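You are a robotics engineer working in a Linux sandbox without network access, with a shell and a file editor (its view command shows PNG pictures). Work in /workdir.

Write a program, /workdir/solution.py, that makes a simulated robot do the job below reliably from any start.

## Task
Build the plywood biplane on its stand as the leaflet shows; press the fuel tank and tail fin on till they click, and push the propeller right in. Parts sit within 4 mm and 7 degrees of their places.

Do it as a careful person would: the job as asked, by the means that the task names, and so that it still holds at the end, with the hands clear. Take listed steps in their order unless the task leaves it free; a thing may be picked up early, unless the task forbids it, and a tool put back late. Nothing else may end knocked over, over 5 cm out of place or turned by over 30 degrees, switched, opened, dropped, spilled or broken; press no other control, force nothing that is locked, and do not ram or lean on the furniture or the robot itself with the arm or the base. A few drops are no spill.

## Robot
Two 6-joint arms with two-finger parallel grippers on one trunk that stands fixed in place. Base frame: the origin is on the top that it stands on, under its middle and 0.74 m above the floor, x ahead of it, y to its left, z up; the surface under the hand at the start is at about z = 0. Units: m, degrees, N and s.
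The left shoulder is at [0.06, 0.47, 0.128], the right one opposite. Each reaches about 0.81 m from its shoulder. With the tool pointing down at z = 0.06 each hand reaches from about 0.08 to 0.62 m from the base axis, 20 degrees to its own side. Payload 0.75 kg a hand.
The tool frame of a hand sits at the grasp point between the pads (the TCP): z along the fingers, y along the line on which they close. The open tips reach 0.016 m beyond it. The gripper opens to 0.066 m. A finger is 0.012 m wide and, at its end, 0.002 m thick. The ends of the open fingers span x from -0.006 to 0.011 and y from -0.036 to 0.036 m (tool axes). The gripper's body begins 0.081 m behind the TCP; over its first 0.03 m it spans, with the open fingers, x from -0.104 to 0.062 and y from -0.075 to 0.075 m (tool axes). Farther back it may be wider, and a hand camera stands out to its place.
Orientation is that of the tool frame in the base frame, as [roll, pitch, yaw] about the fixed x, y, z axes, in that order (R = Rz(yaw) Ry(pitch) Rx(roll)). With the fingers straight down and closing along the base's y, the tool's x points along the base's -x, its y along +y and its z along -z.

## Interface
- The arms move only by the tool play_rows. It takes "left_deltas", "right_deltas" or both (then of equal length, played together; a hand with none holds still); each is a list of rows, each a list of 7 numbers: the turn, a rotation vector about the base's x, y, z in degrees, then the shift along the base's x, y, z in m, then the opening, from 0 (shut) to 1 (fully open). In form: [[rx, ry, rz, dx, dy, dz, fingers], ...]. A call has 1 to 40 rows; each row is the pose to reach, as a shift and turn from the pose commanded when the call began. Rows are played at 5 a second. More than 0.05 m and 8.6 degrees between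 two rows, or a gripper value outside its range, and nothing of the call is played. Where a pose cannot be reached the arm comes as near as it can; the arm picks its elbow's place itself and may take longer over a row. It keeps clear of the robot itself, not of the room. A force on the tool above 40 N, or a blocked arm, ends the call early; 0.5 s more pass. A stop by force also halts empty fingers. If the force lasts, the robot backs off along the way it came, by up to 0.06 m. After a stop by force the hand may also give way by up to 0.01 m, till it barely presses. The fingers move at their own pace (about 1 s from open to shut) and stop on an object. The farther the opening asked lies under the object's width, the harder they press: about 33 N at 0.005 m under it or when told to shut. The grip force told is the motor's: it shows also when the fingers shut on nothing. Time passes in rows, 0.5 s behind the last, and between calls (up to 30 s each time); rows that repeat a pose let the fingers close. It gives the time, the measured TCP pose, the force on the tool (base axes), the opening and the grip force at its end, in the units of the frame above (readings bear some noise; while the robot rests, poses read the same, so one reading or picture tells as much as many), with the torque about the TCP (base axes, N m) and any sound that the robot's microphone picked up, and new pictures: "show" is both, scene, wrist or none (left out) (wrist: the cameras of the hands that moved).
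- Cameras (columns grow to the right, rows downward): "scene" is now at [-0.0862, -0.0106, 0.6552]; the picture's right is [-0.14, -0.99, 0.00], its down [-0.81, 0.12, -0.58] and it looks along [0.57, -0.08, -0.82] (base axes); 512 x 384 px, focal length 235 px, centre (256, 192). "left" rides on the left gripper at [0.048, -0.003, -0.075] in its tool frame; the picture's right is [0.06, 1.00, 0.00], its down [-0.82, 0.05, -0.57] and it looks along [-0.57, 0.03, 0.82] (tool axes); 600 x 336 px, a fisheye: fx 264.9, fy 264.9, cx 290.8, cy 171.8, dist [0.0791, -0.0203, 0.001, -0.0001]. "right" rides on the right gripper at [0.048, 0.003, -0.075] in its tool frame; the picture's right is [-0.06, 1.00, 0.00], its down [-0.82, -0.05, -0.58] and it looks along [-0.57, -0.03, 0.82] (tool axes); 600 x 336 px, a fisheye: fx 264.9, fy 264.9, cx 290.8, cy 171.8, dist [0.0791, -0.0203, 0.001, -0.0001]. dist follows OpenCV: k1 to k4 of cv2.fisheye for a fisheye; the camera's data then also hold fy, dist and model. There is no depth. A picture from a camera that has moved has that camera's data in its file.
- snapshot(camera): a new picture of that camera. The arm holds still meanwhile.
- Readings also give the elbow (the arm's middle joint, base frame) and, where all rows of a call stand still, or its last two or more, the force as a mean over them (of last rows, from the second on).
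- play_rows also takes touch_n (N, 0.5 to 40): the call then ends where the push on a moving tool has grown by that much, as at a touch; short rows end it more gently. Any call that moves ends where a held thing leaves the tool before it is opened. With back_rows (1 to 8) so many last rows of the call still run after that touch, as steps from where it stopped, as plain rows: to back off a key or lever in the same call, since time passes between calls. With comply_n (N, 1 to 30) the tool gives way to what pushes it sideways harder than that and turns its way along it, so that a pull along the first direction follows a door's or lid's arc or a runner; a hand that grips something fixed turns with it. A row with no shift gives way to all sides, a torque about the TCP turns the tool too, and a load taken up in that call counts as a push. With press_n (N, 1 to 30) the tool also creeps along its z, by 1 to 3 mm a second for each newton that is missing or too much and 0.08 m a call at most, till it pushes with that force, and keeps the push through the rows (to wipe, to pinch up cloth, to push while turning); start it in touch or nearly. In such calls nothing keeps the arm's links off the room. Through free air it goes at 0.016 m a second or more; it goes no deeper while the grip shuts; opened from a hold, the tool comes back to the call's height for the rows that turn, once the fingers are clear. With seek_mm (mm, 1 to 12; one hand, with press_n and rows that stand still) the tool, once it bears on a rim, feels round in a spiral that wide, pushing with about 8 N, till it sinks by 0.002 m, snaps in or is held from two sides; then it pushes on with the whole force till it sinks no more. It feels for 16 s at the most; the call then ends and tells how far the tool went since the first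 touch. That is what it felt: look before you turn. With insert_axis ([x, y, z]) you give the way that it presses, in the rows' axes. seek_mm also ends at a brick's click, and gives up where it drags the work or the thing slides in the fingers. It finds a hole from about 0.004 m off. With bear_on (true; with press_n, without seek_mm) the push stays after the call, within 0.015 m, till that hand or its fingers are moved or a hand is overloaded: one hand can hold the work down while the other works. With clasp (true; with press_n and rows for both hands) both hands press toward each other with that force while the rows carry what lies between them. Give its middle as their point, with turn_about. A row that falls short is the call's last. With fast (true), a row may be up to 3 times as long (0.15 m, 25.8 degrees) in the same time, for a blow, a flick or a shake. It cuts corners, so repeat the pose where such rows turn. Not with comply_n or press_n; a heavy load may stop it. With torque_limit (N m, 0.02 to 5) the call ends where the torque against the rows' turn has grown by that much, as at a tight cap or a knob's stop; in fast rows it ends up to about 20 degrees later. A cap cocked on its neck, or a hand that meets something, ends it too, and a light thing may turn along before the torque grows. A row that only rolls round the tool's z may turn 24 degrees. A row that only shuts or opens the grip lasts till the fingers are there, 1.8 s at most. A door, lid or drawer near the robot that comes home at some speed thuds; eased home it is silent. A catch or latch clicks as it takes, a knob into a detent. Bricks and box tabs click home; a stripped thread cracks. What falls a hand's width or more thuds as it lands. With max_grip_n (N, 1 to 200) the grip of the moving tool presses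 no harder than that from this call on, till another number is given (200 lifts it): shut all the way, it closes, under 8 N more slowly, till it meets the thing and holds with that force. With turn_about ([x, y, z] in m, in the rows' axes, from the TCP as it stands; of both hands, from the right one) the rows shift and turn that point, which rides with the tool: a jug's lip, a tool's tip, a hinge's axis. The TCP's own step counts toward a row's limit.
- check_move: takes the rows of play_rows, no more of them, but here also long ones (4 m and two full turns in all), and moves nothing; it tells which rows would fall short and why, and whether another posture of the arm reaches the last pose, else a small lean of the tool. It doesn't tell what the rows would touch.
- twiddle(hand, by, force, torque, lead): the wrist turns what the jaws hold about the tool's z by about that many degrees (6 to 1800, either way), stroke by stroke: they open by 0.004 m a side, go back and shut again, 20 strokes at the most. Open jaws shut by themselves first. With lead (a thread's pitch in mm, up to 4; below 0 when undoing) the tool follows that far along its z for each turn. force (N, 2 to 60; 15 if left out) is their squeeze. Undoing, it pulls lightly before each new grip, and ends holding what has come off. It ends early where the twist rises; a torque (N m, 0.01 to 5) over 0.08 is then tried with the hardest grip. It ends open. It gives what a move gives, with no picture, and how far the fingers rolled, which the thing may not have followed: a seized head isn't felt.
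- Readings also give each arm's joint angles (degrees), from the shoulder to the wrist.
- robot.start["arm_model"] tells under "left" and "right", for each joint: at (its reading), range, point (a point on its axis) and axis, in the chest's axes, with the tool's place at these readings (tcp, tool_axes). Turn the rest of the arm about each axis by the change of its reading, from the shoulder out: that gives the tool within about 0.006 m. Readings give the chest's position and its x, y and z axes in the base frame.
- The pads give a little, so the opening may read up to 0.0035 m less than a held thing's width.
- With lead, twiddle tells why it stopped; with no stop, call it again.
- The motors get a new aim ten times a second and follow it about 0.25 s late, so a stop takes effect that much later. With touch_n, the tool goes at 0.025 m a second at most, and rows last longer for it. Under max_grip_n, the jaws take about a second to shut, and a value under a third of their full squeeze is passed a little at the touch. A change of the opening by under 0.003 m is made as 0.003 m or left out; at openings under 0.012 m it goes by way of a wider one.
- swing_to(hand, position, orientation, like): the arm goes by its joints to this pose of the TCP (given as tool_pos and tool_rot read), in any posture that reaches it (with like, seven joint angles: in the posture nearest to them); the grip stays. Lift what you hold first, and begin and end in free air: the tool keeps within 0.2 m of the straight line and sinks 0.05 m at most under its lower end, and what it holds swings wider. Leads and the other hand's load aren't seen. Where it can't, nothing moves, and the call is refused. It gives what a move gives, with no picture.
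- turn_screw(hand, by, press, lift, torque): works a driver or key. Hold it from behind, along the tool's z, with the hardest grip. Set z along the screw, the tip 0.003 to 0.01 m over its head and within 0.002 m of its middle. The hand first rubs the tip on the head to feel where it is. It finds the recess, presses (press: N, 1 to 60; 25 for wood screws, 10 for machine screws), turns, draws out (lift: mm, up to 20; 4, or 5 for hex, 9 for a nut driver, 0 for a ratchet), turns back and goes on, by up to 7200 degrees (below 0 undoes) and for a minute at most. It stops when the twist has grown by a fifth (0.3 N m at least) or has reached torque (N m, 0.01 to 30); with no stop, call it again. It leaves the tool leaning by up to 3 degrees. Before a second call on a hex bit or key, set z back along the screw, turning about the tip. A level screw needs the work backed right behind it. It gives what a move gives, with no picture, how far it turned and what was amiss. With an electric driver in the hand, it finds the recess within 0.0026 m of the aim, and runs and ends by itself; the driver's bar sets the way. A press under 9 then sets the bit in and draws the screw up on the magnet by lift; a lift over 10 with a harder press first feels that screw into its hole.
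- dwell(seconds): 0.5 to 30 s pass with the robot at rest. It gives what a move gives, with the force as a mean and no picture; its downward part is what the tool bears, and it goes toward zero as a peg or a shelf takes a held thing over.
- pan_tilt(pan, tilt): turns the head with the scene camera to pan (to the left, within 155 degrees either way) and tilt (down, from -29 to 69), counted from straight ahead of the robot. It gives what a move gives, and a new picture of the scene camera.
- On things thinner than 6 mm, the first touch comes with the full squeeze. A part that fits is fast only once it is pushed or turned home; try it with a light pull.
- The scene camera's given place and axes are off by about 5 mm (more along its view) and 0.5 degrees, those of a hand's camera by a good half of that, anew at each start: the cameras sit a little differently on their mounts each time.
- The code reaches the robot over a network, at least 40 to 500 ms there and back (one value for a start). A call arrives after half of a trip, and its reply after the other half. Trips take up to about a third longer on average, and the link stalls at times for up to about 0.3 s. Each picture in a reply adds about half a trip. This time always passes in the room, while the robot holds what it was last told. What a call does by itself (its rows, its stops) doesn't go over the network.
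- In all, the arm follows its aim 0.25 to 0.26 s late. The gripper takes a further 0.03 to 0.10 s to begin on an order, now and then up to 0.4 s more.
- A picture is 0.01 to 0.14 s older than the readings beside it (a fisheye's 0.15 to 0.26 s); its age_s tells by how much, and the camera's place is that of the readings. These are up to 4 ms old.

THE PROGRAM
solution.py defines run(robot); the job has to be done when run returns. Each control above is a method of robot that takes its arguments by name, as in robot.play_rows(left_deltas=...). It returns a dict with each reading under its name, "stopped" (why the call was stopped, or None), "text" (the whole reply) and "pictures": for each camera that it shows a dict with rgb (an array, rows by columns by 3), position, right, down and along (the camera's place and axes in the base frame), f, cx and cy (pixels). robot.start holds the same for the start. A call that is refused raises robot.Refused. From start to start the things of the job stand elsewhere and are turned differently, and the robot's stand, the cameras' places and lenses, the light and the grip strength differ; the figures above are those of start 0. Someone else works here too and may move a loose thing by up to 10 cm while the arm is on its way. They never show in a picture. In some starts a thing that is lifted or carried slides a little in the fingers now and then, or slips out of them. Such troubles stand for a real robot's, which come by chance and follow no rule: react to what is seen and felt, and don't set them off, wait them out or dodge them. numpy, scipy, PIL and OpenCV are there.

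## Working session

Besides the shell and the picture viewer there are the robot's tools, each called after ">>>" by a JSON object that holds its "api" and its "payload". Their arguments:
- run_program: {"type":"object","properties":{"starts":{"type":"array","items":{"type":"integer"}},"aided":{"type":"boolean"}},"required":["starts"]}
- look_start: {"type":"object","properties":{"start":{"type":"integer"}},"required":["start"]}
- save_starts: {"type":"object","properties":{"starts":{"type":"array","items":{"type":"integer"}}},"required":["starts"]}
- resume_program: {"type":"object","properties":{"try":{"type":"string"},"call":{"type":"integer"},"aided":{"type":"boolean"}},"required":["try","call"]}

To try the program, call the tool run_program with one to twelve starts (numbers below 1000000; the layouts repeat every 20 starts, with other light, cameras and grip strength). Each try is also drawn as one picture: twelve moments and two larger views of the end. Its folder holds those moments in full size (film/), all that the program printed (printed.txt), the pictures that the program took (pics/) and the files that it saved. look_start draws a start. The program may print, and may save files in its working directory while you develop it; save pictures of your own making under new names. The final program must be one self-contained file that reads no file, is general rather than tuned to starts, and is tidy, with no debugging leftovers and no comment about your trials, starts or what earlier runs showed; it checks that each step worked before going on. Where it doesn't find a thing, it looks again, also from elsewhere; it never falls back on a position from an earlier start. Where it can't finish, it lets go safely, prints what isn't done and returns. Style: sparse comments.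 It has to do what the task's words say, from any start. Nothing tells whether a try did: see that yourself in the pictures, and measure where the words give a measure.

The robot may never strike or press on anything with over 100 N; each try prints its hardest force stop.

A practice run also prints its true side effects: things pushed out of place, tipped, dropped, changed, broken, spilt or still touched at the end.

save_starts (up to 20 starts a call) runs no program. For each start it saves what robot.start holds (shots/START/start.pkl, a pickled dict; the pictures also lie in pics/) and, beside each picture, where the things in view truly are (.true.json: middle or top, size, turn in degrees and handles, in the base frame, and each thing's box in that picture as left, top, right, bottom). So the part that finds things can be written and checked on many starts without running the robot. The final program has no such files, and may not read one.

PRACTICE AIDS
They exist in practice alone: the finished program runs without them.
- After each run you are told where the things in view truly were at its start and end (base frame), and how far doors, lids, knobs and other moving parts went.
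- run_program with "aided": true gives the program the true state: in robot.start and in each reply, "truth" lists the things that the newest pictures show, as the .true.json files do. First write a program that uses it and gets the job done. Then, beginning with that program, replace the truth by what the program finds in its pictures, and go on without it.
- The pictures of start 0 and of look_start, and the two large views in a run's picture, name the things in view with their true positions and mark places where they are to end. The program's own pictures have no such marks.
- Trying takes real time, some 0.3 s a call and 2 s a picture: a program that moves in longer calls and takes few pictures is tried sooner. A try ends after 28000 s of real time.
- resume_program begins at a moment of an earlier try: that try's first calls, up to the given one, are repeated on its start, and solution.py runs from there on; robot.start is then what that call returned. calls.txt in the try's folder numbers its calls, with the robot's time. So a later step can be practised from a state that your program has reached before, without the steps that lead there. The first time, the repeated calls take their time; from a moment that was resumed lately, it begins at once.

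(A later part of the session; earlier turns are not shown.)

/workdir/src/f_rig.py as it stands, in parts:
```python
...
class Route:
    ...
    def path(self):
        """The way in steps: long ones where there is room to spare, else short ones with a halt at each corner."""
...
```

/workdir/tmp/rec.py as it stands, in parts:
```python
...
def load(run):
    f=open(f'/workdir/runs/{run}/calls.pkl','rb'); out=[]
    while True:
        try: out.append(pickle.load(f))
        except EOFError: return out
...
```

View /workdir/tmp/o.png

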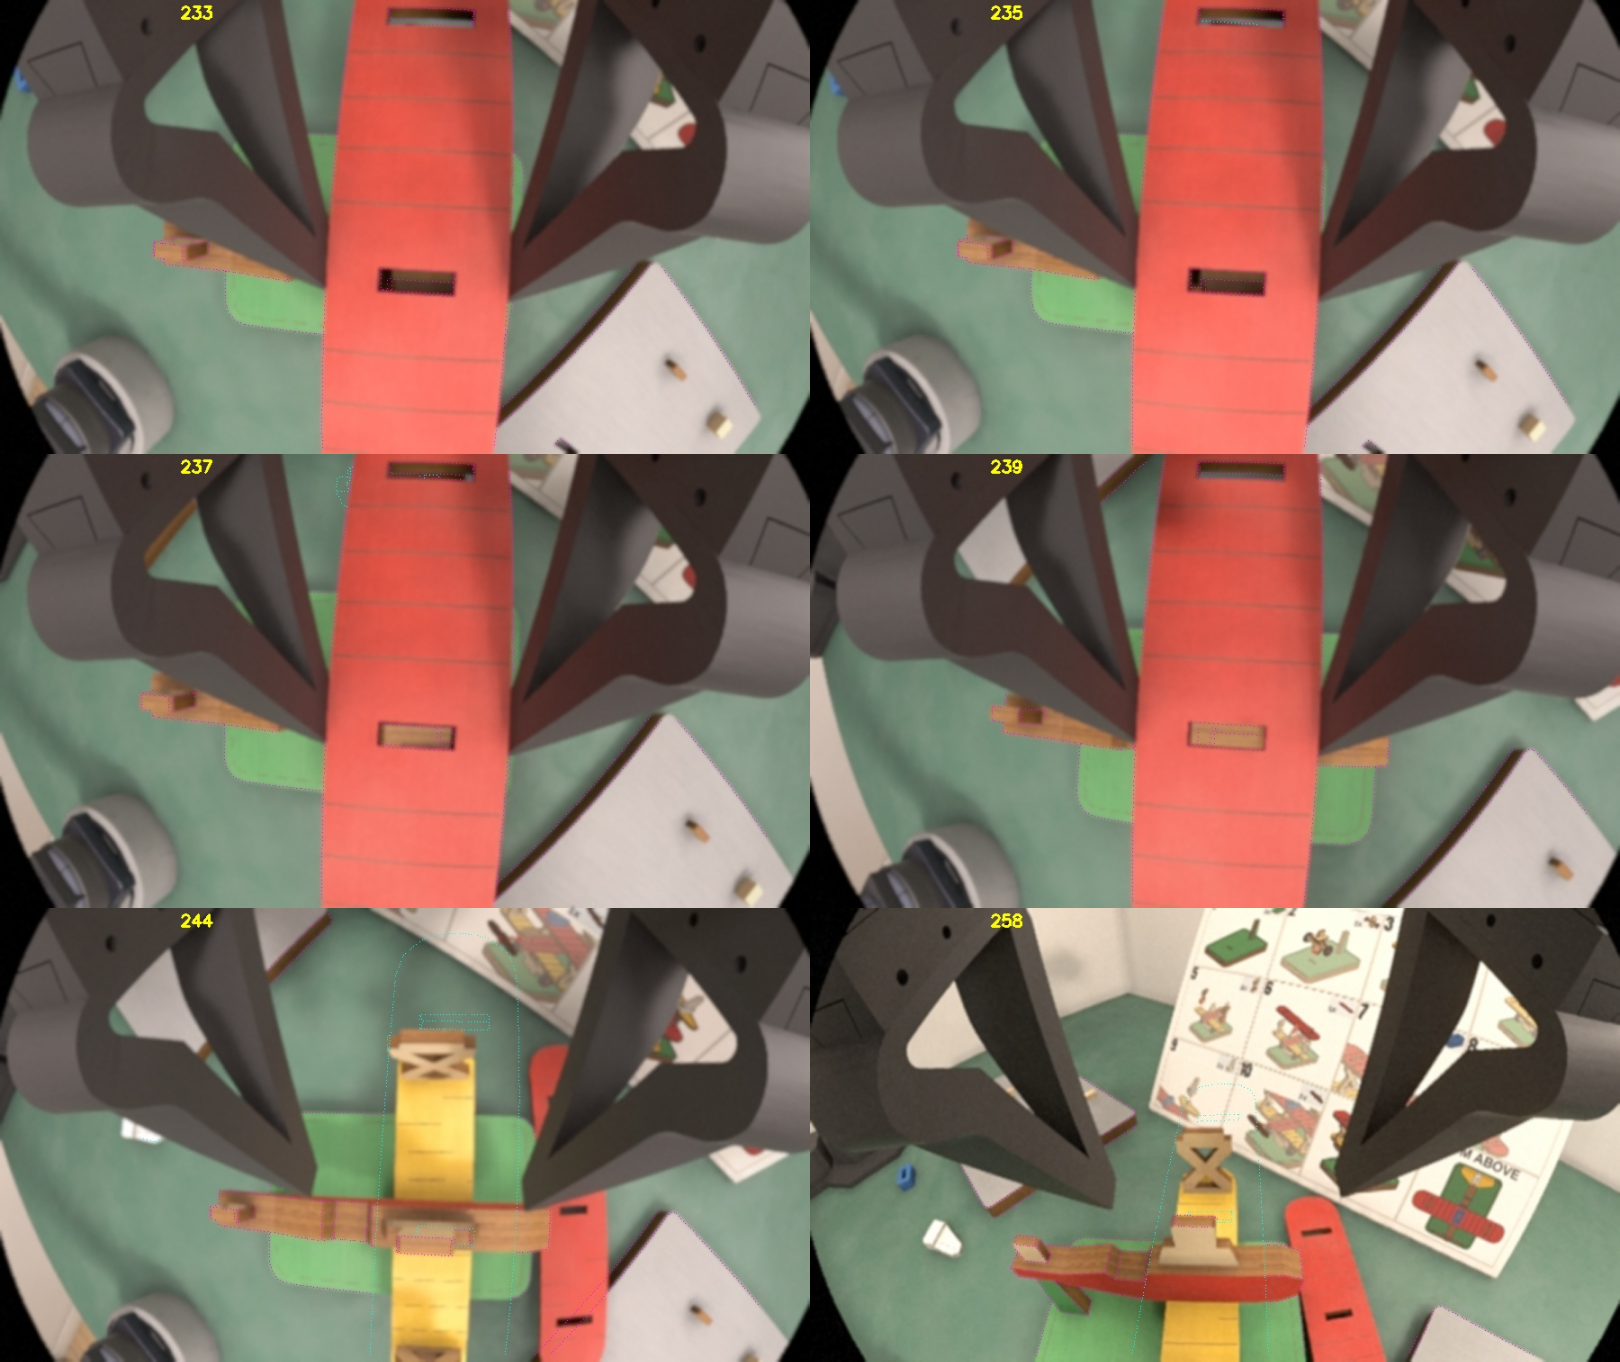

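```bash
cd /workdir && cat src/f_rig.py; python3 - <<'E'
import pickle,numpy as np
np.set_printoptions(precision=3,suppress=True,linewidth=200)
C=pickle.load(open('runs/063_start411/calls.pkl','rb'))
print(type(C),len(C)); 
c=C[230]; print(type(c), [type(x) for x in c] if isinstance(c,(list,tuple)) else c.keys())
E
```

```text
from e_arm import *
# ---------------------------------------------------------------- moving

WIDEST, FRONT = .066, .65
SAG = np.array([0, -.1, -.15, -.5, -.39, 0]) * DEG
STOPS = np.array([[-174, -103, 3, -174, -125, -174], [174, 69.5, 177, 174, 125.5, 174]]) * DEG
FRICTION = np.array([.3, .6, .5, .25, .25, .35]) * DEG
STIFFNESS = np.array([43, 170, 170, 40, 30, 11])
SIGNS = np.array(np.meshgrid(1, *[[1, -1]] * 5)).reshape(6, -1).T
PARKED = {side: np.array([yaw, -8, 97, 0, 91, yaw]) * DEG for side, yaw in (('left', -28), ('right', 28))}
POLE = Shape(Hull([(x - .4 * z * .3, y, z) for x, y in disc(52, 8, 0) for z in (0, 600)], 'grey'), step=30 * MM)
FOOT = Shape(Prism('z', 0, 22, [disc(108, 8, 0)], 'dark', 'dark', True), Prism('z', 0, 190, [disc(72, 8, 0)], 'dark', 'dark', True), step=30 * MM)
FEET = [(FOOT, pose(p=s * [1, 1, 0])) for s in SHOULDER.values()]
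# The robot refuses to take a hand into this zone round either foot.
GUARD = Shape(Prism('z', 0, 108, [disc(116, 16, 0)], 'dark', 'dark', True), step=30 * MM)
FIXTURES, GUARDS = FEET + [(POLE, pose())], [(GUARD, T) for _, T in FEET]


def limbs(side, q):
    """Centres of balls, 45 mm in radius, along the arm."""
    T, points, _ = chain(side, q)
    u, upper = np.linspace(0, 1, 7)[:, None], rz(q[0]) @ ry(q[1]) @ (UPPER_ARM * Z)
    return np.vstack([points[1] + upper * u[3:], points[2] + (points[3] - points[2]) * u, points[3] + T[:3, 2] * .05])


def reachable(q, slack=0.):
    return bool((q > LOWEST - slack).all() and (q < HIGHEST + slack).all())


class Route:
    """Finds joint angles from where an arm is to a goal that keep clear of everything."""

    OFF = [(0, 0), (.03, 0), (0, .04), (.07, 0), (.04, .06), (.12, 0), (.08, .1), (.19, 0)]

    def __init__(self, rig, arm, goal):
        self.rig, self.arm, self.start, self.goal = rig, arm, arm.q + arm.bias, goal
        self.obstacles, self.load = rig.world.bodies(arm, arm.held), arm.held and (arm.held.shape, arm.held.T)
        self.ends = [(fk(arm.side, q), self.room(q, .02)) for q in (self.start, goal)]
        self.trees = [[self.start]], [[goal]]

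    def room(self, q, limit):
        return self.rig.room(self.arm, q, self.obstacles, limit, load=self.load, partner=self.rig.other(self.arm).q)

    def steps(self, nodes, fineness=1):
        path = []
        for a, b in zip(nodes, nodes[1:]):
            d = between(fk(self.arm.side, a), fk(self.arm.side, b))
            n = int(fineness * max(norm(d[:3]) / .02, abs(b - a).max() / (4 * DEG))) + 1
            path += [a + (b - a) * (k + 1) / n for k in range(n)]
        return path

    def free(self, nodes, margin):
        """Whether a way keeps the margin, or near its ends about as much room as there is there."""
        for fineness in (1, 3):
            for q in np.random.default_rng(0).permutation(self.steps(nodes, fineness)):
                T = fk(self.arm.side, q)
                need = min(margin, *(g - 2 * MM + 6 * margin * max(norm(between(E, T) * [1, 1, 1, .1, .1, .1]) - .025, 0) for E, g in self.ends))
                if self.room(q, need + MM) < need:
                    return False
        return True

    def away(self, q, up, back):
        moved = ik(self.arm.side, shifted(fk(self.arm.side, q) @ pose(p=-back * Z), up * Z))
        return moved if reachable(moved) and abs(moved - q).max() < 50 * DEG else q - np.array([0, 2.2, -.7, 0, 0, 0]) * (up + back)

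    def plain(self):
        """Ways that step up or back at both ends; where there is little room, those that don't come last."""
        def cost(pair):
            return np.sum(pair) + sum(g < .01 and not any(step) for step, (_, g) in zip(pair, self.ends))

        vias = [(cost(pair), pair, []) for pair in itertools.product(self.OFF, self.OFF)]
        vias += [(cost((step, step)) + .5, (step, step), [PARKED[self.arm.side]]) for step in self.OFF]
        for _, (first, last), middle in sorted(vias, key=lambda via: via[0]):
            nodes = [self.away(self.start, *first), *middle, self.away(self.goal, *last)]
            if all(reachable(q, 8 * DEG) for q in nodes):
                yield [self.start, *nodes, self.goal]

    def explored(self, margin, rounds):
        """Grows a tree of free moves from each end till their nearest branches can be linked."""
        rng = self.rig.rng
        for k in range(rounds):
            tree = self.trees[k % 2]
            base = self.away(tree[rng.integers(len(tree))][-1], *rng.uniform(0, .06, 2) * rng.integers(2))
            q = np.clip(base + rng.normal(size=6) * [.3, .3, .4, .4, .4, .7] * rng.uniform(.1, 1), LOWEST, HIGHEST)
            branch = min(tree, key=lambda b: norm(b[-1] - q))
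            if self.free([branch[-1], q], margin):
                tree.append(branch + [q])
                out, back = (min(t, key=lambda b: norm(b[-1] - q)) for t in self.trees)
                if self.free([out[-1], back[-1]], margin):
                    nodes = out + back[::-1]
                    for i in range(len(nodes) - 3, 1, -1):
                        if self.free([nodes[i - 1], nodes[i + 1]], margin):
                            del nodes[i]
                    return nodes

    def path(self):
        """The way in steps: long ones where there is room to spare, else short ones with a halt at each corner."""
        for margin, rounds in ((.025, 100), (.012, 300), (.004, 1500)):
            nodes = next((way for way in self.plain() if self.free(way, margin)), None) or self.explored(margin, rounds)
            if nodes:
                path = self.steps(nodes if margin > .02 else np.repeat(nodes, 2, axis=0))
                return path[:3] + path[3:-4:1 + (margin > .02)] + path[3:][-4:] + path[-1:] * 2
        raise Trouble('no free way for the %s arm' % self.arm.side)


class Rig:
    def __init__(self, robot):
        self.robot, self.world, self.wall, self.clicks, self.boldness = robot, World(), .565, 0, 0
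        self.rng = np.random.default_rng(0)
        self.arms = [Arm(self.world, side, robot.start) for side in ('left', 'right')]
        self.stated = Camera.stated(robot.start['pictures']['scene'])
        self.head = Camera(self.world, 'head', self.stated, spread(5, .5))
        self.head.proven = True
        for arm in self.arms:
            arm.command, arm.adrift, arm.opening, arm.trim = arm.tool, True, WIDEST, np.array([0, -.24, -.06, 0, 0, 0]) * DEG

    def other(self, arm):
        return self.arms[arm is self.arms[0]]

    def call(self, control, **arguments):
        reply = getattr(self.robot, control)(**arguments)
        for arm in self.arms:
            if arm.side + '_tool_pos' in reply:
                arm.read(reply)
        heard = reply['text'].partition('heard')[2].partition('\n')[0]
        self.clicks += heard.count('snap') + heard.count('click') - heard.count('pop')
        return reply

    def snapshot(self, arm):
        return Picture(self.call('snapshot', camera=arm.side)['pictures'][arm.side], arm.camera)

    def look(self, arm, *focus):
        picture = self.snapshot(arm)
        self.world.observe(picture, focus)
        arm.looks += arm.seen
        return picture

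    def calibrate(self, arm):
        """Finds how a camera sits on its hand: what changes in the picture as the fingers shut gives their outline."""
        self.anchor(arm)
        before = self.snapshot(arm).image
        self.fingers(arm, .02)
        picture, centre = self.snapshot(arm), apply(arm.pose(), PAD)
        change = np.log((picture.image + 10) / (before + 10))
        moved = np.clip(norm(change - np.median(change, (0, 1)), axis=2) / .12 - .5, 0, 1)
        moved = cv2.erode(cv2.medianBlur(moved, 5), np.ones((3, 3)))[..., None]
        picture.image = np.float32(moved * COLOURS['dark'][0] + (1 - moved) * arm.camera.mat)
        G = self.world.relation(arm, arm.camera, centre)
        fit = Fit(picture, arm.bodies()[:2], [], centre, G @ self.world.cov @ G.T + spread(.03, .02))
        if fit.support > .55:
            self.world.constrain(G, fit.motion, np.linalg.inv(fit.information / 15 + np.linalg.inv(spread(30, 10))))
        self.fingers(arm, WIDEST)
        self.look(arm)

    def look_round(self, pan, tilt):
        data = self.call('pan_tilt', pan=pan, tilt=tilt)['pictures']['scene']
        self.head.T, self.stated = Camera.stated(data) @ inv(self.stated) @ self.head.T, Camera.stated(data)
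        self.head.loosen(spread(1.5, .2))
        picture = Picture(data, self.head)
        self.world.observe(picture)
        return picture

    def aim(self, arm, q, lead=0):
        """The pose to command so that the arm truly comes to rest at the joint angles q."""
        load = gravity_torques(arm.side, q)
        return fk(arm.side, np.clip(q - arm.error[:6] - arm.error[6:12] * load - arm.error[12:] + SAG * load + arm.trim + lead, *STOPS))

    def anchor(self, arm):
        """The arm's command; if that isn't known exactly, it gets one where it stands."""
        if arm.adrift:
            T = self.aim(arm, arm.q + arm.bias)
            with contextlib.suppress(self.robot.Refused):
                reply = self.call('swing_to', hand=arm.side, position=T[:3, 3].tolist(), like=arm.joints,
                                  orientation=Rotation.from_matrix(T[:3, :3]).as_euler('xyz', degrees=True).tolist())
                arm.command, arm.adrift = arm.tool if reply['stopped'] else T, bool(reply['stopped'])
        return arm.command

    def play(self, arm, poses):
        rows = []
        for A, B in zip([self.anchor(arm), *poses], poses):
            d = between(A, B)
            n = int(max(norm(d[:3]) / .048, norm(d[3:]) / (8.3 * DEG))) + 1
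            rows += [nudged(A, d * (k + 1) / n) for k in range(n)]
        for k in range(0, len(rows), 40):
            steps = np.array([between(arm.command, T) for T in rows[k:k + 40]])
            deltas = np.c_[steps[:, 3:] / DEG, steps[:, :3], [arm.opening / WIDEST] * len(steps)].tolist()
            reply = self.call('play_rows', **{arm.side + '_deltas': deltas}, show='none')
            arm.command = rows[k + len(steps) - 1]
            if reply['stopped'] or any('out of reach' in key for key in reply):
                arm.command, arm.adrift = arm.tool, True
                raise Trouble('a move ended early: %s' % (reply['stopped'] or 'out of reach'))

    def fingers(self, arm, opening):
        arm.opening = min(opening, WIDEST)
        for _ in range(3 * (abs(arm.width - arm.opening) > 1.5 * MM)):
            width = arm.width
            self.play(arm, [self.anchor(arm)] * 3)
            if abs(arm.width - arm.opening) < 1.5 * MM or abs(arm.width - width) < .3 * MM:
                break

    def follow(self, arm, poses, point=PAD, pushes=None, tail=6):
        """Leads the tool through true poses, with a point of it pushing with the given forces.

        Moving joints are led by their friction, and the others are shaken by as much so that they don't stick.
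        """
        last, rows, n = arm.q + arm.bias, [], len(poses) + tail
        for k in range(n):
            i = min(k, len(poses) - 1)
            q = ik(arm.side, poses[i])
            T, points, axes = chain(arm.side, q)
            J = np.cross(axes, apply(T, point) - points)
            if k == 0:
                signs = SIGNS[norm((SIGNS * FRICTION) @ J, axis=1).argmin()]
            moving, last = np.clip((q - last) / (.5 * FRICTION), -1, 1), q
            shake = 1.2 * signs * (-1) ** (k // 2) * min(1, (n - 1 - k) / max(tail / 2, 1))
            strain = 0 if pushes is None else J @ pushes[i] / STIFFNESS
            rows.append(self.aim(arm, q, strain + FRICTION * (.7 * moving + (1 - abs(moving)) * shake)))
        self.play(arm, rows)

    def glide(self, arm, T, speed=.025, tail=2):
        start, d = arm.pose(), between(arm.pose(), T)
        n = int(max(norm(d[:3]), norm(d[3:]) * .1) / speed * 5) + 1
        self.follow(arm, [nudged(start, d * (k + 1) / n) for k in range(n)], tail=tail)

    def settle(self, arm, T, tolerance, point=PAD, tries=3):
        """Comes to rest with a point of the tool within the tolerance, if it can."""
        for _ in range(tries):
            self.glide(arm, T, tail=10)
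            arm.trim = np.clip(arm.trim + .2 * (ik(arm.side, T) - arm.q - arm.bias), -.6 * DEG, .6 * DEG)
            if norm(apply(arm.pose(), point) - apply(T, point)) < tolerance:
                break

    def room(self, arm, q, obstacles, limit, width=None, load=None, partner=None):
        """The least gap, up to the limit, between an arm with its load and all else."""
        T, balls, width = fk(arm.side, q), limbs(arm.side, q), arm.width if width is None else width
        own = hand(T, width) + ([(load[0], T @ load[1])] if load else [])
        corners = np.vstack([apply(B, s.corners) for s, B in own])
        far = np.maximum(corners.max(0), balls.max(0) + .045)
        limit = min(limit, corners[:, 2].min(), balls[:, 2].min() - .045, 4 * (self.wall - far[1]), FRONT - far[0])
        if partner is not None:
            its = limbs(self.other(arm).side, partner)
            limit = min(limit, norm(balls[:, None] - its, axis=2).min() - .09, norm(corners[:, None] - its, axis=2).min() - .045)
        for shape, B in obstacles:
            if shape.hi[2] > .1 or shape is PALM:
                limit = min(limit, shape.nearest(apply(inv(B), balls), limit + .045) - .045)
        if min(norm(corners - B[:3, 3] - .05 * Z, axis=1).min() for _, B in GUARDS) < .2:
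            limit = gap(hand(self.aim(arm, q), width), GUARDS, limit - self.boldness) + self.boldness
        return gap(own, obstacles + FIXTURES, limit)

    def travel(self, arm, T):
        self.play(arm, [self.aim(arm, q) for q in Route(self, arm, ik(arm.side, T)).path()])

    def park(self, arm):
        if abs(arm.q + arm.bias - PARKED[arm.side]).max() > 6 * DEG:
            self.travel(arm, fk(arm.side, PARKED[arm.side]))
<class 'tuple'> 3Traceback (most recent call last):
  File "<stdin>", line 5, in <module>
IndexError: tuple index out of range
```

```bash
cd /workdir && cat tmp/devjob.py | head -120; python3 - <<'E'
import pickle,numpy as np
np.set_printoptions(precision=3,suppress=True,linewidth=200)
C=pickle.load(open('runs/063_start411/calls.pkl','rb'))
print([type(x) for x in C], [len(x) if hasattr(x,'__len__') else x for x in C])
E
```

```text
import sys,os,traceback,time,pickle; sys.path[:0]=['/workdir/src','/workdir/tmp']
from dev import *
import i_job
from i_job import *
from rec import *
LOG=open('log.txt','w',buffering=1); os.makedirs('ov',exist_ok=True)
ST={'n0':0,'rec':None,'cpu':0}
def say(*a):
    r=ST['rec']; print('%d'%(ST['n0']+r.n),'%.0f'%getattr(r,'last',r.start).get('t',0),*a,file=LOG)
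def wrap(cls,name,after=None,before=None):
    f=getattr(cls,name)
    def g(*a,**k):
        if before: before(*a,**k)
        r=f(*a,**k)
        if after: after(r,*a,**k)
        return r
    setattr(cls,name,g)
def overlay(pic,rig,focus):
    t=time.process_time(); n=ST['n0']+ST['rec'].n
    im=draw(pic,rig.world,1.5,things=[t for t in rig.world.things if t.fit is not None or t in focus])
    cv2.putText(im,str(n),(200,20),0,.6,(0,255,255),2); cv2.imwrite('ov/%d.jpg'%n,im); ST['cpu']+=time.process_time()-t
    say('  look',' '.join('%s%s:%.2f/%d'%('*'*(t in focus),t.name[:5],t.fit.support,t.fit.count) for t in rig.world.things if t.fit is not None and (t.fit.count or t in focus)))
wrap(Rig,'look',lambda r,rig,arm,*focus:overlay(r,rig,focus))
wrap(Rig,'look_round',lambda r,rig,*a:overlay(r,rig,()))
def called(r,rig,control,**k):
    e=extra(r) if control!='snapshot' else ''
    if r.get('stopped') or 'heard' in e or 'reach' in e or 'click' in e: say('  !!',control,e[:300])
wrap(Rig,'call',called)
wrap(Finder,'identify',lambda r,s,t,*a,**k:say(' identify',t.name,r,(t.centre()*1e3).round(0),t.pose()[2,:3].round(2),'z',t.pose()[:3,2].round(1)))
wrap(Finder,'find_leaflet',lambda r,s,p:say(' leaflet',s.leaflet.found,(s.leaflet.T[:2,3]*1e3).round()))
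wrap(Planner,'plan',lambda r,s,*a:say(' plan',s.thing.name,'%.1f'%r[0],'bold'*(s.rig.boldness>0),[(a.side,round(g.width*1e3),(apply(g.T,PAD)*1e3).round().tolist(),g.T[:3,2].round(1).tolist()) for a,g,_ in r[1] or []]))
wrap(Job,'take',lambda r,s,arm,t,g:say(' took',t.name,'w %.1f'%(arm.width*1e3),(between(g.T,inv(t.T))*[1e3,1e3,1e3,57,57,57]).round(1)))
def fl(r,s,*a):
    M=inv(s.job.goal(s.thing)@tilted(s.part,s.corner,s.stage[3]))@s.thing.pose()
    say('   stage',s.stage.round(1),'read',s.read.round(1),'seen',r.round(1),'rot',(rotvec(M[:3,:3])/DEG).round(1),'S',(s.job.stand.pose()[:2,3]*1e3).round(1))
wrap(Fitting,'look',fl,lambda s,*a:setattr(s,'read',s.place()))
def err(job,t): 
    M=inv(job.stand.pose()@t.place)@t.pose(); return np.r_[(apply(M,t.shape.mid)-t.shape.mid)*1e3,rotvec(M[:3,:3])/DEG].round(1)
def save(job,tag):
    rob=job.rig.robot; job.rig.robot=None; n=ST['n0']+ST['rec'].n
    pickle.dump((n,job),open('state_%s.pkl'%tag,'wb')); job.rig.robot=rob; say('saved',tag,'call',ST['rec'].n)
def begin(robot,state=None):
    ST['rec']=robot=Rec(robot)
    if state is None: return Job(robot)
    ST['n0'],job=pickle.load(open('/workdir/runs/'+state,'rb')); job.rig.robot=robot
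    for t in job.world.things: t.shape=SHAPES.get(t.name)
    if 'leaflet' in job.furniture: job.leaflet=job.furniture.pop('leaflet')
    job.rig.__dict__.setdefault('rng',np.random.default_rng(0)); job.rig.__dict__.setdefault('clicks',0); job.rig.__dict__.setdefault('boldness',0); job.__dict__.setdefault('tried',[])
    for t in job.parts: t.__dict__.setdefault('clicks',0); t.__dict__.setdefault('stuck',False); t.__dict__.setdefault('sunk',False); t.__dict__.setdefault('sided',True)
    _,job.lower_wing,job.fuselage,*job.struts,job.upper_wing,job.tank,_,job.fin,job.propeller=job.parts; job.attempt=0
    job.propeller.place=PARTS['propeller'].place.copy(); job.rig.wall=max(job.rig.wall,.565)
    for a in job.rig.arms:
        a.adrift=True; a.command=a.tool; a.joints=list(robot.start[a.side+'_joint angles'])
    for t in job.done:
        if t.parent is not job.bearer(t): t.attach(job.bearer(t))
    return job
def auto(robot,*states):
    def far(s):
        job=pickle.load(open('/workdir/runs/'+s,'rb'))[1]; return sum(norm(a.tool[:3,3]-robot.start[a.side+'_tool_pos']) for a in job.rig.arms)
    return begin(robot,min(states,key=far))
def resumed(robot,run,k,n,step=None):
    """State k of a run, replayed up to its call n; then the real robot takes over."""
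    R=Replay(run); job=begin(R,'%s/state_%s.pkl'%(run,k)); R.n=ST['n0']; R.C=R.C[:n+1]; F={}
    wrap(Fitting,'__init__',lambda r,s,*a:F.update(f=s))
    cmd={}
    wrap(Rig,'play',lambda r,rig,arm,*a,**k:cmd.update({arm:arm.command}))
    try: (step or (lambda j:j.fit(j.parts[k])))(job)
    except End: pass
    ST['n0']=n; ST['rec']=job.rig.robot=Rec(robot); return job,F.get('f')
def side_view(rig,b,point,azs,dists=(.16,.19,.22),elevs=(10,20,30)):
    obst=rig.world.bodies(b); C=[]
    for az,roll,up,elev,dist in itertools.product(azs,(0,180),(-15,0,15),elevs,dists):
        d=rz(az*DEG)@ry(elev*DEG)@X; d2=rz(az*DEG)@ry((elev+up)*DEG)@X; right=unit(np.cross(d2,Z)); R=np.c_[right,np.cross(d2,right),d2]@rz(roll*DEG)
        Tt=pose(R,point-d*dist)@inv(b.camera.T); q=ik(b.side,Tt)
        if reachable(q) and rig.room(b,q,obst,.03,partner=rig.other(b).q)>.014: C.append((.2*abs(q[3])+.2*abs(q[5])+abs(up)*.01+elev*.03+dist*20,(az,elev,dist),Tt))
    c=min(C,key=lambda c:c[0]); rig.travel(b,c[2]); return c[1]
def tru(job,names=('lower wing','fuselage','wing strut','upper wing')):
    T=ST['rec'].truth or []
    return ' '.join('%s z%s t%d'%(t['name'][:3],[round(z*1e3) for z in t['foot_top_z']],t['tilt']) for n in names for t in T if t['name']==n)
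def errs(job,P): return ' '.join('%s%s'%(p.name[:2],err(job,p)[[0,2,4,5]]) for p in P)
def named(cls,name):
    wrap(cls,name,before=lambda s,*a,**k:say(' >',name,*[getattr(x,'name',x) for x in a]))
for n in('recover','put_down','press','search','look_over','move_aside','drag','reseat'): named(Job,n)
wrap(Job,'centre',before=lambda s,t,a:say(' > centre',t.name,len(a)))
wrap(Fitting,'withdraw',lambda r,s:say(' > withdraw',s.thing.name,'' if r else 'STUCK'))
wrap(Job,'audit',lambda r,s,t:say(' audit' if t in s.done else ' > AUDIT FAILED',t.name,err(s,t)))
wrap(Finder,'inspect',lambda r,s,t,*a,**k:t is s.stand and len(s.done)==10 and say('  offsets',' '.join('%s%s'%(p.name[:2],(s.offset(p)*1e3).round(1)) for p in s.done[4:])))
wrap(Job,'misfit',lambda r,s,t:ST.update(mis=r))
wrap(Finder,'inspect',lambda r,s,t,*a,**k:t.name in PARTS and t.parent is s.bearer(t) and say('   misfit',t.name,(np.array(s.misfit(t))*[1e3,1e3,57,57]).round(1)))
_T=Trouble.__init__
def _ti(s,*a): Exception.__init__(s,*a); ST['rec'] and say(' TROUBLE',*a)
Trouble.__init__=_ti
wrap(Job,'fit',lambda r,s,t:(say('DONE',t.name,err(s,t),'clicks',s.rig.clicks),save(s,len(s.done))))
def stop(r,s,t):
    if ST['last']<10 and len(s.done)>=ST['last']: raise End
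wrap(Job,'fit',stop); ST['last']=10
def main(job,first=0,last=10):
    i_job.print=lambda *a:isinstance(a[0],Trouble) or say(' TROUBLE other',traceback.format_exc()[-700:])
    try:
        if not job.done and not ST['n0']: job.persist(lambda _:job.survey(),job.parts[0],3); ST['S0']=job.stand.pose(); save(job,0)
        ST["last"]=last; job.build()
    except End: pass
    except Exception: say(traceback.format_exc()); print(traceback.format_exc()[-200:])
    job.wind_up()
    say('END',len(job.done),' '.join('%s%s'%(p.name[:2],err(job,p)[:3]) for p in job.done))
    say('cpu',time.process_time(),ST['cpu']); print('done',len(job.done))
def _sw(s):
    t,j=s.offset(s.fuselage,np.array([(0,68,20),(0,-29,0)])*MM); return 'tail %.1f lift %.1f'%(t[0]*1e3,j[2]*1e3)
wrap(Job,'askew',lambda r,s:r and say(' > askew',_sw(s)))
wrap(Job,'true_up',before=lambda s,t:len(s.done)<10 and say(' > true_up',len(s.done)))
wrap(Fitting,'look',lambda r,s,*a,**k:len(s.job.done)>6 and say('      sway',_sw(s.job)))
wrap(Job,'rake',lambda r,s,t,a,w:r and say(' > raked',(w*1e3).round()))
wrap(Job,'tow',lambda r,s,t,a,w:r and say(' > towed',(w*1e3).round()))
[<class 'str'>, <class 'dict'>, <class 'dict'>] [5, 0, 24]
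```

```bash
cd /workdir && cat tmp/rec.py | head -70
```

```text
import pickle, time, atexit
class Rec:
    """Records all calls and replies (dev only)."""
    def __init__(s,robot): s.r=robot; s.start=robot.start; s.Refused=robot.Refused; s.f=open('calls.pkl','wb'); pickle.dump(('start',{},robot.start),s.f); s.n=0; s.last=robot.start; s.truth=robot.start.get('truth')
    def __getattr__(s,k):
        def f(**kw):
            r=getattr(s.r,k)(**kw); s.n+=1; s.last=r; pickle.dump((k,kw,r),s.f); s.f.flush()
            if r.get('truth'): s.truth=r['truth']
            return r
        return f
def load(run):
    f=open(f'/workdir/runs/{run}/calls.pkl','rb'); out=[]
    while True:
        try: out.append(pickle.load(f))
        except EOFError: return out
def extra(r): return ' | '.join(l for l in r['text'].split('\n') if not l.startswith(('left_','right_','chest','head','t:','left joints','right joints')))
class End(BaseException): pass
class Replay:
    """Gives the recorded replies again, whatever is asked."""
    class Refused(Exception): pass
    def __init__(s,run): s.C=load(run); s.start=s.C[0][2]; s.n=0
    def __getattr__(s,k):
        def f(**kw):
            s.n+=1
            if s.n>=len(s.C) or s.C[s.n][0]!=k: raise End('call %d %s'%(s.n,k))
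            return s.C[s.n][2]
        return f
```

```bash
cd /workdir && python3 - <<'E'
import sys; sys.path[:0]=['tmp','src']
import pickle,numpy as np
from rec import *
np.set_printoptions(precision=3,suppress=True,linewidth=220)
C=load('063_start411')
for n in range(223,258):
    k,kw,r=C[n]
    if 'left_tool_pos' in r:
        d=np.array(kw['left_deltas'][-1]) if 'left_deltas' in kw else None
        print(n,k[:5],np.array(r['left_tool_pos']),np.array(r['left_contact_force']),np.array(r['left_joint angles'])[[0,1,3,4,5,6]] if len(r['left_joint angles'])==7 else r['left_joint angles'],'el',np.array(r['left_elbow']),'d',d if d is None else d[:6])
print(r['right_tool_pos'],r['right_joint angles'],r['right_elbow'],r.get('head pan, tilt'))
E
```

```text
223 play_ [0.344 0.268 0.068] [ 0.  -0.7 -2.3] [ 45.4  18.9 100.6 -17.6  82.7 -35.8] el [0.168 0.361 0.392] d [-0.085  0.174 -0.328  0.    -0.     0.039]
225 play_ [ 0.278 -0.068  0.187] [-9.4 13.1 -4.4] [55.6 38.3 49.2 38.9 82.  96.4] el [0.192 0.278 0.326] d [ -1.535  19.77  129.414  -0.072  -0.336   0.123]
227 play_ [ 0.278 -0.072  0.165] [ 4.9 -6.3  1.7] [55.8 39.4 51.5 39.5 79.2 94.8] el [0.193 0.274 0.322] d [-0.037  0.513  0.363  0.001 -0.002 -0.02 ]
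229 play_ [ 0.276 -0.072  0.153] [ 6.8 -6.7  0.8] [55.9 39.4 53.9 40.  77.5 93.4] el [0.193 0.274 0.322] d [-0.048 -0.166  0.2    0.001 -0.    -0.01 ]
231 play_ [ 0.276 -0.071  0.15 ] [ 1.6 -1.9  3.4] [55.8 39.2 54.7 40.  77.2 92.8] el [0.193 0.275 0.323] d [ 0.65  -0.068 -0.029  0.     0.001 -0.01 ]
232 play_ [ 0.278 -0.075  0.151] [-4.3  6.7  0.5] [56.  40.1 52.9 39.8 77.5 93.8] el [0.194 0.272 0.319] d [-0.064  0.033 -0.071 -0.001 -0.005 -0.   ]
234 play_ [ 0.279 -0.082  0.152] [ 2.8 -2.7  4.2] [56.5 43.1 46.9 38.4 80.7 96.5] el [0.197 0.263 0.306] d [ 1.643  0.091 -0.555  0.    -0.007 -0.   ]
236 play_ [ 0.279 -0.092  0.147] [ 2.6 -2.5  3.8] [ 57.5  53.2  27.7  36.1  91.8 103.9] el [0.208 0.237 0.26 ] d [ 4.315  0.953 -1.27   0.001 -0.01  -0.001]
238 play_ [ 0.27  -0.075  0.144] [ 1.5 -2.6 -3.5] [ 59.2  60.7  11.1  31.2 105.7 112.8] el [0.209 0.22  0.223] d [ 8.812 -1.682 -1.048 -0.013  0.018  0.006]
240 play_ [ 0.278 -0.084  0.152] [ 0.3  0.9 13. ] [ 58.1  65.4   0.9  34.2 106.1 111.7] el [0.217 0.217 0.199] d [-6.328 -1.545  1.611  0.011 -0.001 -0.026]
241 play_ [ 0.279 -0.084  0.153] [ 0.2 -2.   1.6] [ 58.1  64.3   2.6  33.7 105.5 111.2] el [0.217 0.219 0.204] d [ 0.332  0.721 -2.18   0.002 -0.008  0.029]
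242 play_ [ 0.279 -0.084  0.153] [ 1.7 -0.8 -0.4] [ 58.1  64.4   2.6  33.7 105.5 111.2] el [0.217 0.219 0.204] d [0. 0. 0. 0. 0. 0.]
243 play_ [ 0.29  -0.065  0.176] [ 0.5 -1.2 -2.9] [ 56.2  57.8  11.3  33.9 105.7 108.5] el [0.219 0.233 0.237] d [ 0.015 -0.509 -0.177  0.012  0.02   0.032]
245 dwell [ 0.289 -0.065  0.177] [ 1.5 -0.7 -2.7] [ 56.2  57.8  11.2  33.9 105.7 108.5] el [0.219 0.233 0.238] d None
246 play_ [0.494 0.215 0.28 ] [-4.6  2.5 -4.6] [ 28.6  48.1   1.2   5.7 127.   35.3] el [0.291 0.344 0.284] d [  9.32  -34.34  -37.098   0.054   0.378   0.047]
247 dwell [0.494 0.215 0.28 ] [-4.6  2.2 -3.9] [ 28.6  48.1   1.3   5.7 127.   35.3] el [0.291 0.344 0.284] d None
248 swing [0.493 0.215 0.283] [ 7.2 -4.1  7.9] [ 28.6  46.7   3.6   5.7 126.   35.1] el [0.287 0.346 0.291] d None
249 play_ [0.492 0.217 0.285] [-4.8  3.4 -5.2] [ 28.6  47.1   2.2   5.5 126.8  35.1] el [0.288 0.345 0.289] d [ 2.661  0.649 -1.574 -0.149  0.098 -0.047]
250 dwell [0.492 0.217 0.285] [-3.2  2.2 -4.9] [ 28.6  47.1   2.3   5.5 126.8  35.1] el [0.288 0.345 0.289] d None
251 swing [0.494 0.216 0.283] [ 3.4 -0.4  0.4] [ 28.6  45.1   6.9   5.3 124.7  35. ] el [0.283 0.348 0.298] d None
252 play_ [0.494 0.216 0.283] [ 1.8 -1.6  0.3] [ 28.6  45.1   6.9   5.3 124.7  35. ] el [0.283 0.348 0.298] d [ 2.644  0.942 -1.473 -0.147  0.096 -0.052]
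253 dwell [0.494 0.216 0.284] [ 1.8 -1.8  0.5] [ 28.6  45.1   6.9   5.3 124.7  35. ] el [0.283 0.348 0.298] d None
254 swing [0.495 0.216 0.281] [-3.1  1.7 -5.6] [ 28.6  44.7   8.3   5.  123.8  34.9] el [0.282 0.349 0.299] d None
255 play_ [0.344 0.314 0.238] [ 7.2 -4.3  3.8] [27.3 -7.9 97.   2.6 89.  29. ] el [0.076 0.462 0.433] d [ 2.364  0.527 -1.588 -0.148  0.097 -0.05 ]
256 play_ [0.344 0.314 0.238] [ 5.3 -3.3  2.6] [27.3 -7.9 97.1  2.6 89.  29. ] el [0.076 0.462 0.433] d None
257 play_ [0.344 0.314 0.238] [ 5.5 -2.3  2.8] [27.3 -7.9 97.1  2.6 89.  29. ] el [0.076 0.462 0.433] d None
[0.2548, -0.1067, 0.2066] [65.0, 0.4, 0.0, 95.2, -7.0, 69.6, 15.5] [0.0861, -0.4141, 0.428] [0.0, 55.1]
```

View /workdir/runs/063_start411/film.png

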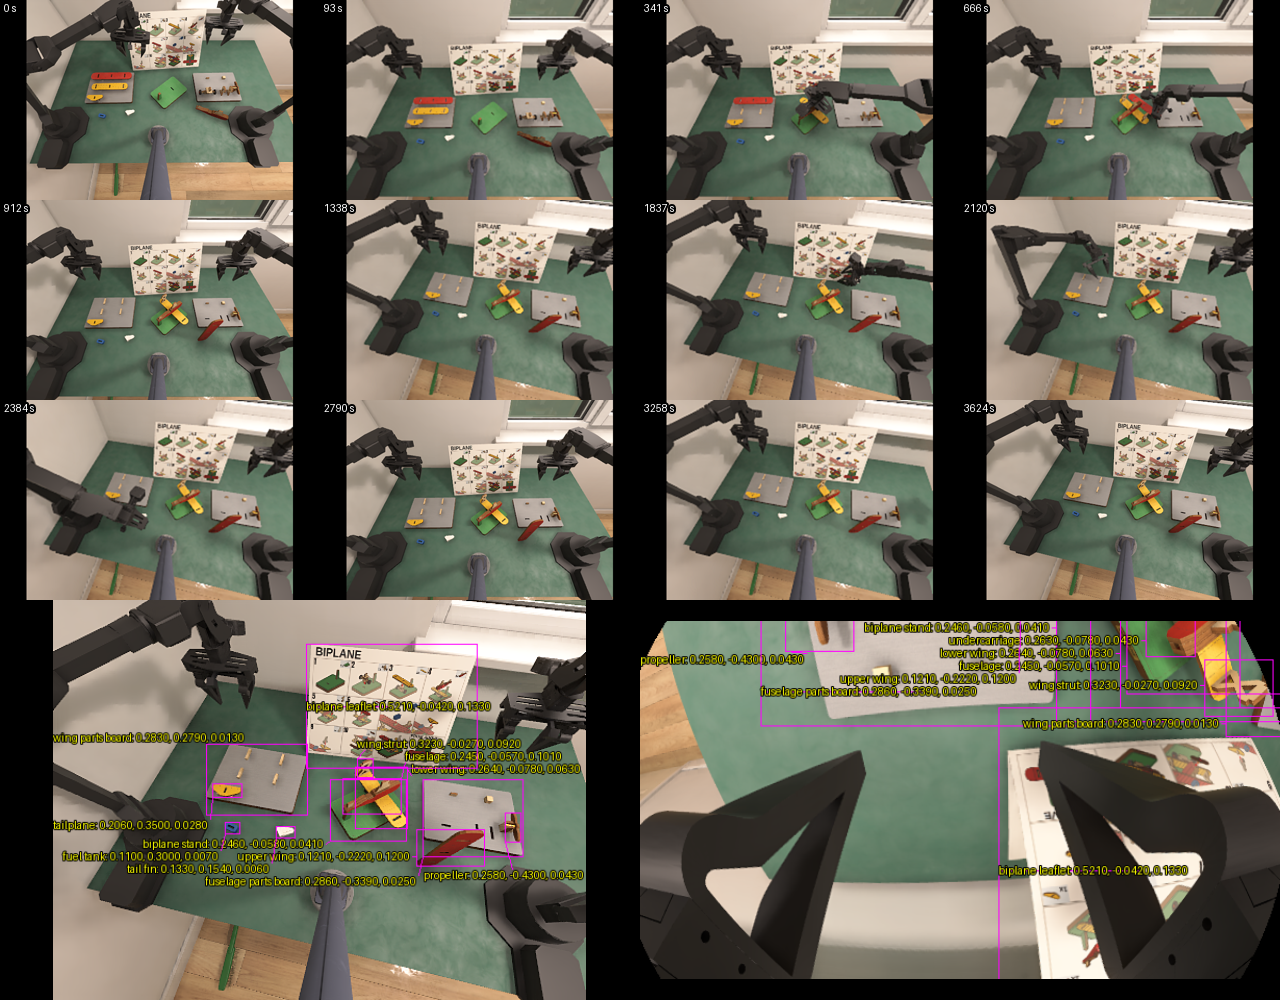

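```bash
cd /workdir && for r in 403 405; do echo == $r; grep -E 'TROUBLE| > |!!|DONE' runs/063_start$r/log.txt | sed -E 's/ +/ /g' | cut -c1-130 | sed -n 1,75p; done
```

```text
== 403
23 0 > search undercarriage
30 0 > search fuselage
37 0 > search tank
43 0 > search fin
82 0 DONE undercarriage [ 0.1 -0.1 -0. 0.1 -0. 0. ] clicks 0
115 0 DONE lower wing [ 0.1 -0.2 0.3 0.1 0. -0. ] clicks 0
145 0 DONE fuselage [ 1. -0.3 -0. 0.2 0. -0.9] clicks 0
181 0 > press strut (6,)
193 0 DONE strut [-0.6 -0.6 -0.1 0.1 -0.3 -0.3] clicks 0
225 0 DONE strut [ 0.1 0.1 -0.1 -0.1 0.3 0.1] clicks 0
239 576 !! play_rows stopped in row 6 (left hand): the held thing left the tool; the commanded pose is now the measured one
239 576 TROUBLE a move ended early: stopped in row 6 (left hand): the held thing left the tool; the commanded pose is now the meas
239 576 > recover upper wing
240 578 > search upper wing
257 623 !! play_rows stopped in row 8 (left hand): the held thing left the tool; the commanded pose is now the measured one
257 623 TROUBLE a move ended early: stopped in row 8 (left hand): the held thing left the tool; the commanded pose is now the meas
257 623 > recover upper wing
258 625 > search upper wing
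279 673 !! play_rows stopped in row 9 (left hand): the held thing left the tool; the commanded pose is now the measured one
279 673 TROUBLE a move ended early: stopped in row 9 (left hand): the held thing left the tool; the commanded pose is now the meas
279 673 > recover upper wing
282 678 > look_over
287 0 > drag upper wing
299 720 > towed [ 80. 0. 0. 0. 0. 122.]
306 0 > drag upper wing
306 0 > drag upper wing
306 0 TROUBLE no way to pick the upper wing up
306 0 > recover upper wing
310 0 > drag upper wing
310 0 > drag upper wing
310 0 TROUBLE no way to pick the upper wing up
310 0 > recover upper wing
313 0 > drag upper wing
313 0 > drag upper wing
313 0 TROUBLE no way to pick the upper wing up
313 0 > recover upper wing
316 0 > drag upper wing
316 0 > drag upper wing
316 0 TROUBLE no way to pick the upper wing up
316 0 > recover upper wing
319 0 > drag upper wing
319 0 > drag upper wing
319 0 > drag upper wing
319 0 TROUBLE no way to pick the upper wing up
319 0 > recover upper wing
322 0 > drag upper wing
322 0 > drag upper wing
322 0 TROUBLE no way to pick the upper wing up
322 0 > recover upper wing
325 0 > drag upper wing
325 0 > drag upper wing
325 0 TROUBLE no way to pick the upper wing up
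325 0 TROUBLE giving up on the upper wing
325 0 > recover upper wing
333 0 > AUDIT FAILED strut [-1.1 -0.6 -0.1 0.3 -1.6 -0.3]
335 0 > search strut
418 0 TROUBLE the strut is not to be found
418 0 > recover strut
419 1180 > search strut
488 0 TROUBLE the strut is not to be found
488 0 > recover strut
489 1411 > search strut
557 0 TROUBLE the strut is not to be found
557 0 TROUBLE giving up on the strut
== 405
23 0 > search tank
29 0 > search fin
65 0 DONE undercarriage [-0.1 -0. -0.1 -0.1 0. 0. ] clicks 0
104 0 DONE lower wing [-0. 0.1 0.2 -0.1 -0. 1. ] clicks 0
138 0 DONE fuselage [ 0.1 0.2 -0.1 -0.1 0.2 0.3] clicks 0
169 0 DONE strut [-0.4 -0.2 -0.5 0.1 0.1 0. ] clicks 0
198 0 DONE strut [ 0.4 0.7 0.1 -0.4 0.2 -0.3] clicks 0
214 426 !! play_rows stopped in row 7 (left hand): the held thing left the tool; the commanded pose is now the measured one
214 426 TROUBLE a move ended early: stopped in row 7 (left hand): the held thing left the tool; the commanded pose is now the meas
214 426 > recover upper wing
215 427 > search upper wing
264 0 > press upper wing (6,)
278 0 TROUBLE the upper wing is not home
278 0 > recover upper wing
316 0 TROUBLE the upper wing is not where it should be
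316 0 > recover upper wing
320 0 > look_over
327 0 > look_over
332 668 > search upper wing
342 0 > drag upper wing
355 735 > towed [ -40. 69. 0. -0. -0. -122.]
376 0 TROUBLE the fuselage is not where it should be
376 0 > recover upper wing
378 795 > look_over
388 0 TROUBLE the fuselage is not where it should be
388 0 > recover upper wing
389 828 > look_over
399 0 TROUBLE the fuselage is not where it should be
399 0 > recover upper wing
400 860 > look_over
401 870 !! play_rows heard: thud | stopped in row 40 (left hand): the held thing left the tool; the commanded pose is now the meas
401 870 TROUBLE a move ended early: stopped in row 40 (left hand): the held thing left the tool; the commanded pose is now the mea
401 870 > recover upper wing
402 871 > search upper wing
409 0 > drag upper wing
421 915 > towed [ 61. 51. 0. 0. 0. 122.]
434 944 TROUBLE the fingers did not close on the upper wing
434 944 > recover upper wing
436 948 > search upper wing
450 986 TROUBLE the fingers did not close on the upper wing
450 986 > recover upper wing
468 0 TROUBLE the fuselage is not where it should be
468 0 TROUBLE giving up on the upper wing
468 0 > recover upper wing
470 1038 > look_over
475 1050 > put_down left
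491 0 > AUDIT FAILED fuselage [-0.2 0.9 8.2 -1.4 0.2 0.2]
494 0 > search fuselage
542 0 DONE fuselage [-0.1 -0.6 0.1 0.2 0. 0.4] clicks 0
542 0 > move_aside fin
545 0 > search fin
583 1349 !! play_rows stopped in row 10 (left hand): the held thing left the tool; the commanded pose is now the measured one
583 1349 TROUBLE a move ended early: stopped in row 10 (left hand): the held thing left the tool; the commanded pose is now the me
583 1349 > recover fin
584 1351 > move_aside fin
584 1351 > search fin
621 0 > drag fin
623 0 TROUBLE the fin is not where it should be
623 0 > recover fin
624 1491 > move_aside fin
626 0 > drag fin
635 1528 > raked [ 40. -69. 0. 0. 0. 122.]
650 0 > put_down left
672 1606 !! play_rows stopped in row 8 (left hand): the held thing left the tool; the commanded pose is now the measured one
672 1606 TROUBLE a move ended early: stopped in row 8 (left hand): the held thing left the tool; the commanded pose is now the mea
672 1606 > recover upper wing
675 1611 > look_over
717 0 DONE upper wing [ 0.5 -0.3 0.1 0.4 0.1 -0. ] clicks 0
724 0 > search tank
757 1773 !! play_rows heard: snap
762 0 DONE tank [ 0.3 -0.7 0.9 0.7 0.4 -1. ] clicks 1
765 0 > look_over
769 0 > look_over
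771 1804 > search tailplane
796 0 TROUBLE the tailplane has turned in the fingers
```

```bash
cd /workdir && for r in runs/05[3-9]_* runs/06*_*; do [ -f $r/log.txt ] && awk -v R=${r#runs/} '/ took /{t=$0} /held thing left/ && /!!/{match($0,/row [0-9]+ \([a-z]+/); s=substr($0,RSTART,RLENGTH); split(t,a," "); print R, $1, s, "| took at", t}' $r/log.txt; done | sed -E 's/ +/ /g' | cut -c1-130 > tmp/slips.txt; wc -l tmp/slips.txt; cat tmp/slips.txt | cut -c1-110; ls runs | grep -cE '^0(5[3-9]|6)'
```

```text
31 tmp/slips.txt
054_start322 268 row 7 (left | took at 265 574 took upper wing w 46.7 [ 0.1 0. 0.8 -0.1 -0.1 0.2]
054_start323 128 row 10 (left | took at 127 284 took fuselage w 17.6 [-0. 0.5 -1. -0. 0.1 0.1]
054_start334 258 row 17 (left | took at 255 642 took upper wing w 46.8 [1.1 0. 0.2 0.2 0.1 0.1]
054_start334 368 row 14 (left | took at 365 941 took tailplane w 32.8 [ 0.2 -0. 0.3 0.1 -0.2 -0. ]
054_start334 389 row 9 (left | took at 386 995 took tailplane w 32.8 [ 0.3 0. -0.9 0.1 -0.2 -0.3]
054_start339 342 row 24 (left | took at 339 856 took tailplane w 32.9 [ 1.1 -0.1 0.3 0.1 -0.3 -0. ]
055_start322 268 row 7 (left | took at 265 574 took upper wing w 46.7 [ 0.1 0. 0.8 -0.1 -0.1 0.2]
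055_start322 321 row 5 (left | took at 318 717 took upper wing w 46.7 [ 0.6 0. 0.8 0. -0.1 0.4]
056_start343 363 row 30 (left | took at 360 837 took tailplane w 32.8 [-0.1 -0. -0.2 0. 0.1 0.2]
056_start351 92 row 19 (left | took at 89 236 took lower wing w 40.8 [ 0.1 0. 0.5 0.1 -0.1 -0. ]
057_start342 255 row 4 (left | took at 250 618 took upper wing w 47.0 [ 1.6 0. 0. -0. -0.1 -0.1]
058_start342 423 row 6 (right | took at 422 1165 took lower wing w 41.0 [ 0.8 0. 1.3 -0.1 -0.1 0. ]
059_start361 357 row 14 (left | took at 354 765 took tailplane w 32.8 [ 0.1 -0. 0.3 0. -0. -0.1]
059_start363 92 row 8 (left | took at 91 214 took lower wing w 40.7 [-0.1 -0.1 -0.2 0.2 0.1 -0.3]
061_start386 104 row 11 (left | took at 101 227 took lower wing w 40.8 [-0.1 0. -0.2 -0.1 -0. -0.1]
062_start394 235 row 14 (left | took at 232 628 took lower wing w 40.8 [ 0.4 0.1 2.3 -0. -0.1 -0.4]
062_start395 104 row 11 (left | took at 101 252 took lower wing w 40.8 [ 0.1 -0. -0.1 -0.1 0. 0. ]
062_start395 260 row 12 (left | took at 257 616 took upper wing w 46.8 [-0.2 0. 0.1 -0.1 0.1 0. ]
063_start402 88 row 9 (left | took at 85 226 took lower wing w 40.8 [ 0.2 -0. 0.7 0.2 -0.1 0.1]
063_start402 240 row 12 (left | took at 237 592 took upper wing w 46.8 [ 0.5 -0. -0.4 -0. -0. 0.1]
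063_start403 239 row 6 (left | took at 236 570 took upper wing w 46.7 [-0.1 0. -0.2 0. 0.1 0.1]
063_start403 257 row 8 (left | took at 256 621 took upper wing w 46.7 [-0.3 -0. 1.7 0.1 0. 0. ]
063_start403 279 row 9 (left | took at 274 662 took upper wing w 46.7 [-0.1 0. 2.5 -0.1 0.2 -0.1]
063_start405 214 row 7 (left | took at 211 420 took upper wing w 47.1 [-0.2 0. -0.2 -0.3 -0.1 0. ]
063_start405 401 row 40 (left | took at 371 776 took upper wing w 47.1 [-0. 0. 0.6 -0.2 -0.1 0.1]
063_start405 583 row 10 (left | took at 582 1346 took fin w 7.9 [ 0. 1.6 -0.7 -0.2 0.4 -0.1]
063_start405 672 row 8 (left | took at 667 1594 took upper wing w 47.1 [ 0.3 0. 2.7 -0.1 0. 0.1]
063_start405 799 row 21 (left | took at 785 1836 took tailplane w 33.0 [ 0.6 -0.1 2.5 0. -0. -0. ]
063_start406 491 row 11 (right | took at 488 1152 took propeller w 4.8 [ 2. -0. 0.3 0.1 -0.2 -0.1]
063_start409 113 row 7 (right | took at 112 244 took fuselage w 17.4 [-0. -0.5 -0.8 -0. 0.1 -0. ]
063_start411 281 row 14 (right | took at 278 669 took upper wing w 49.6 [ 0.1 -0. 0.3 0.1 0.1 -0.4]
88
```

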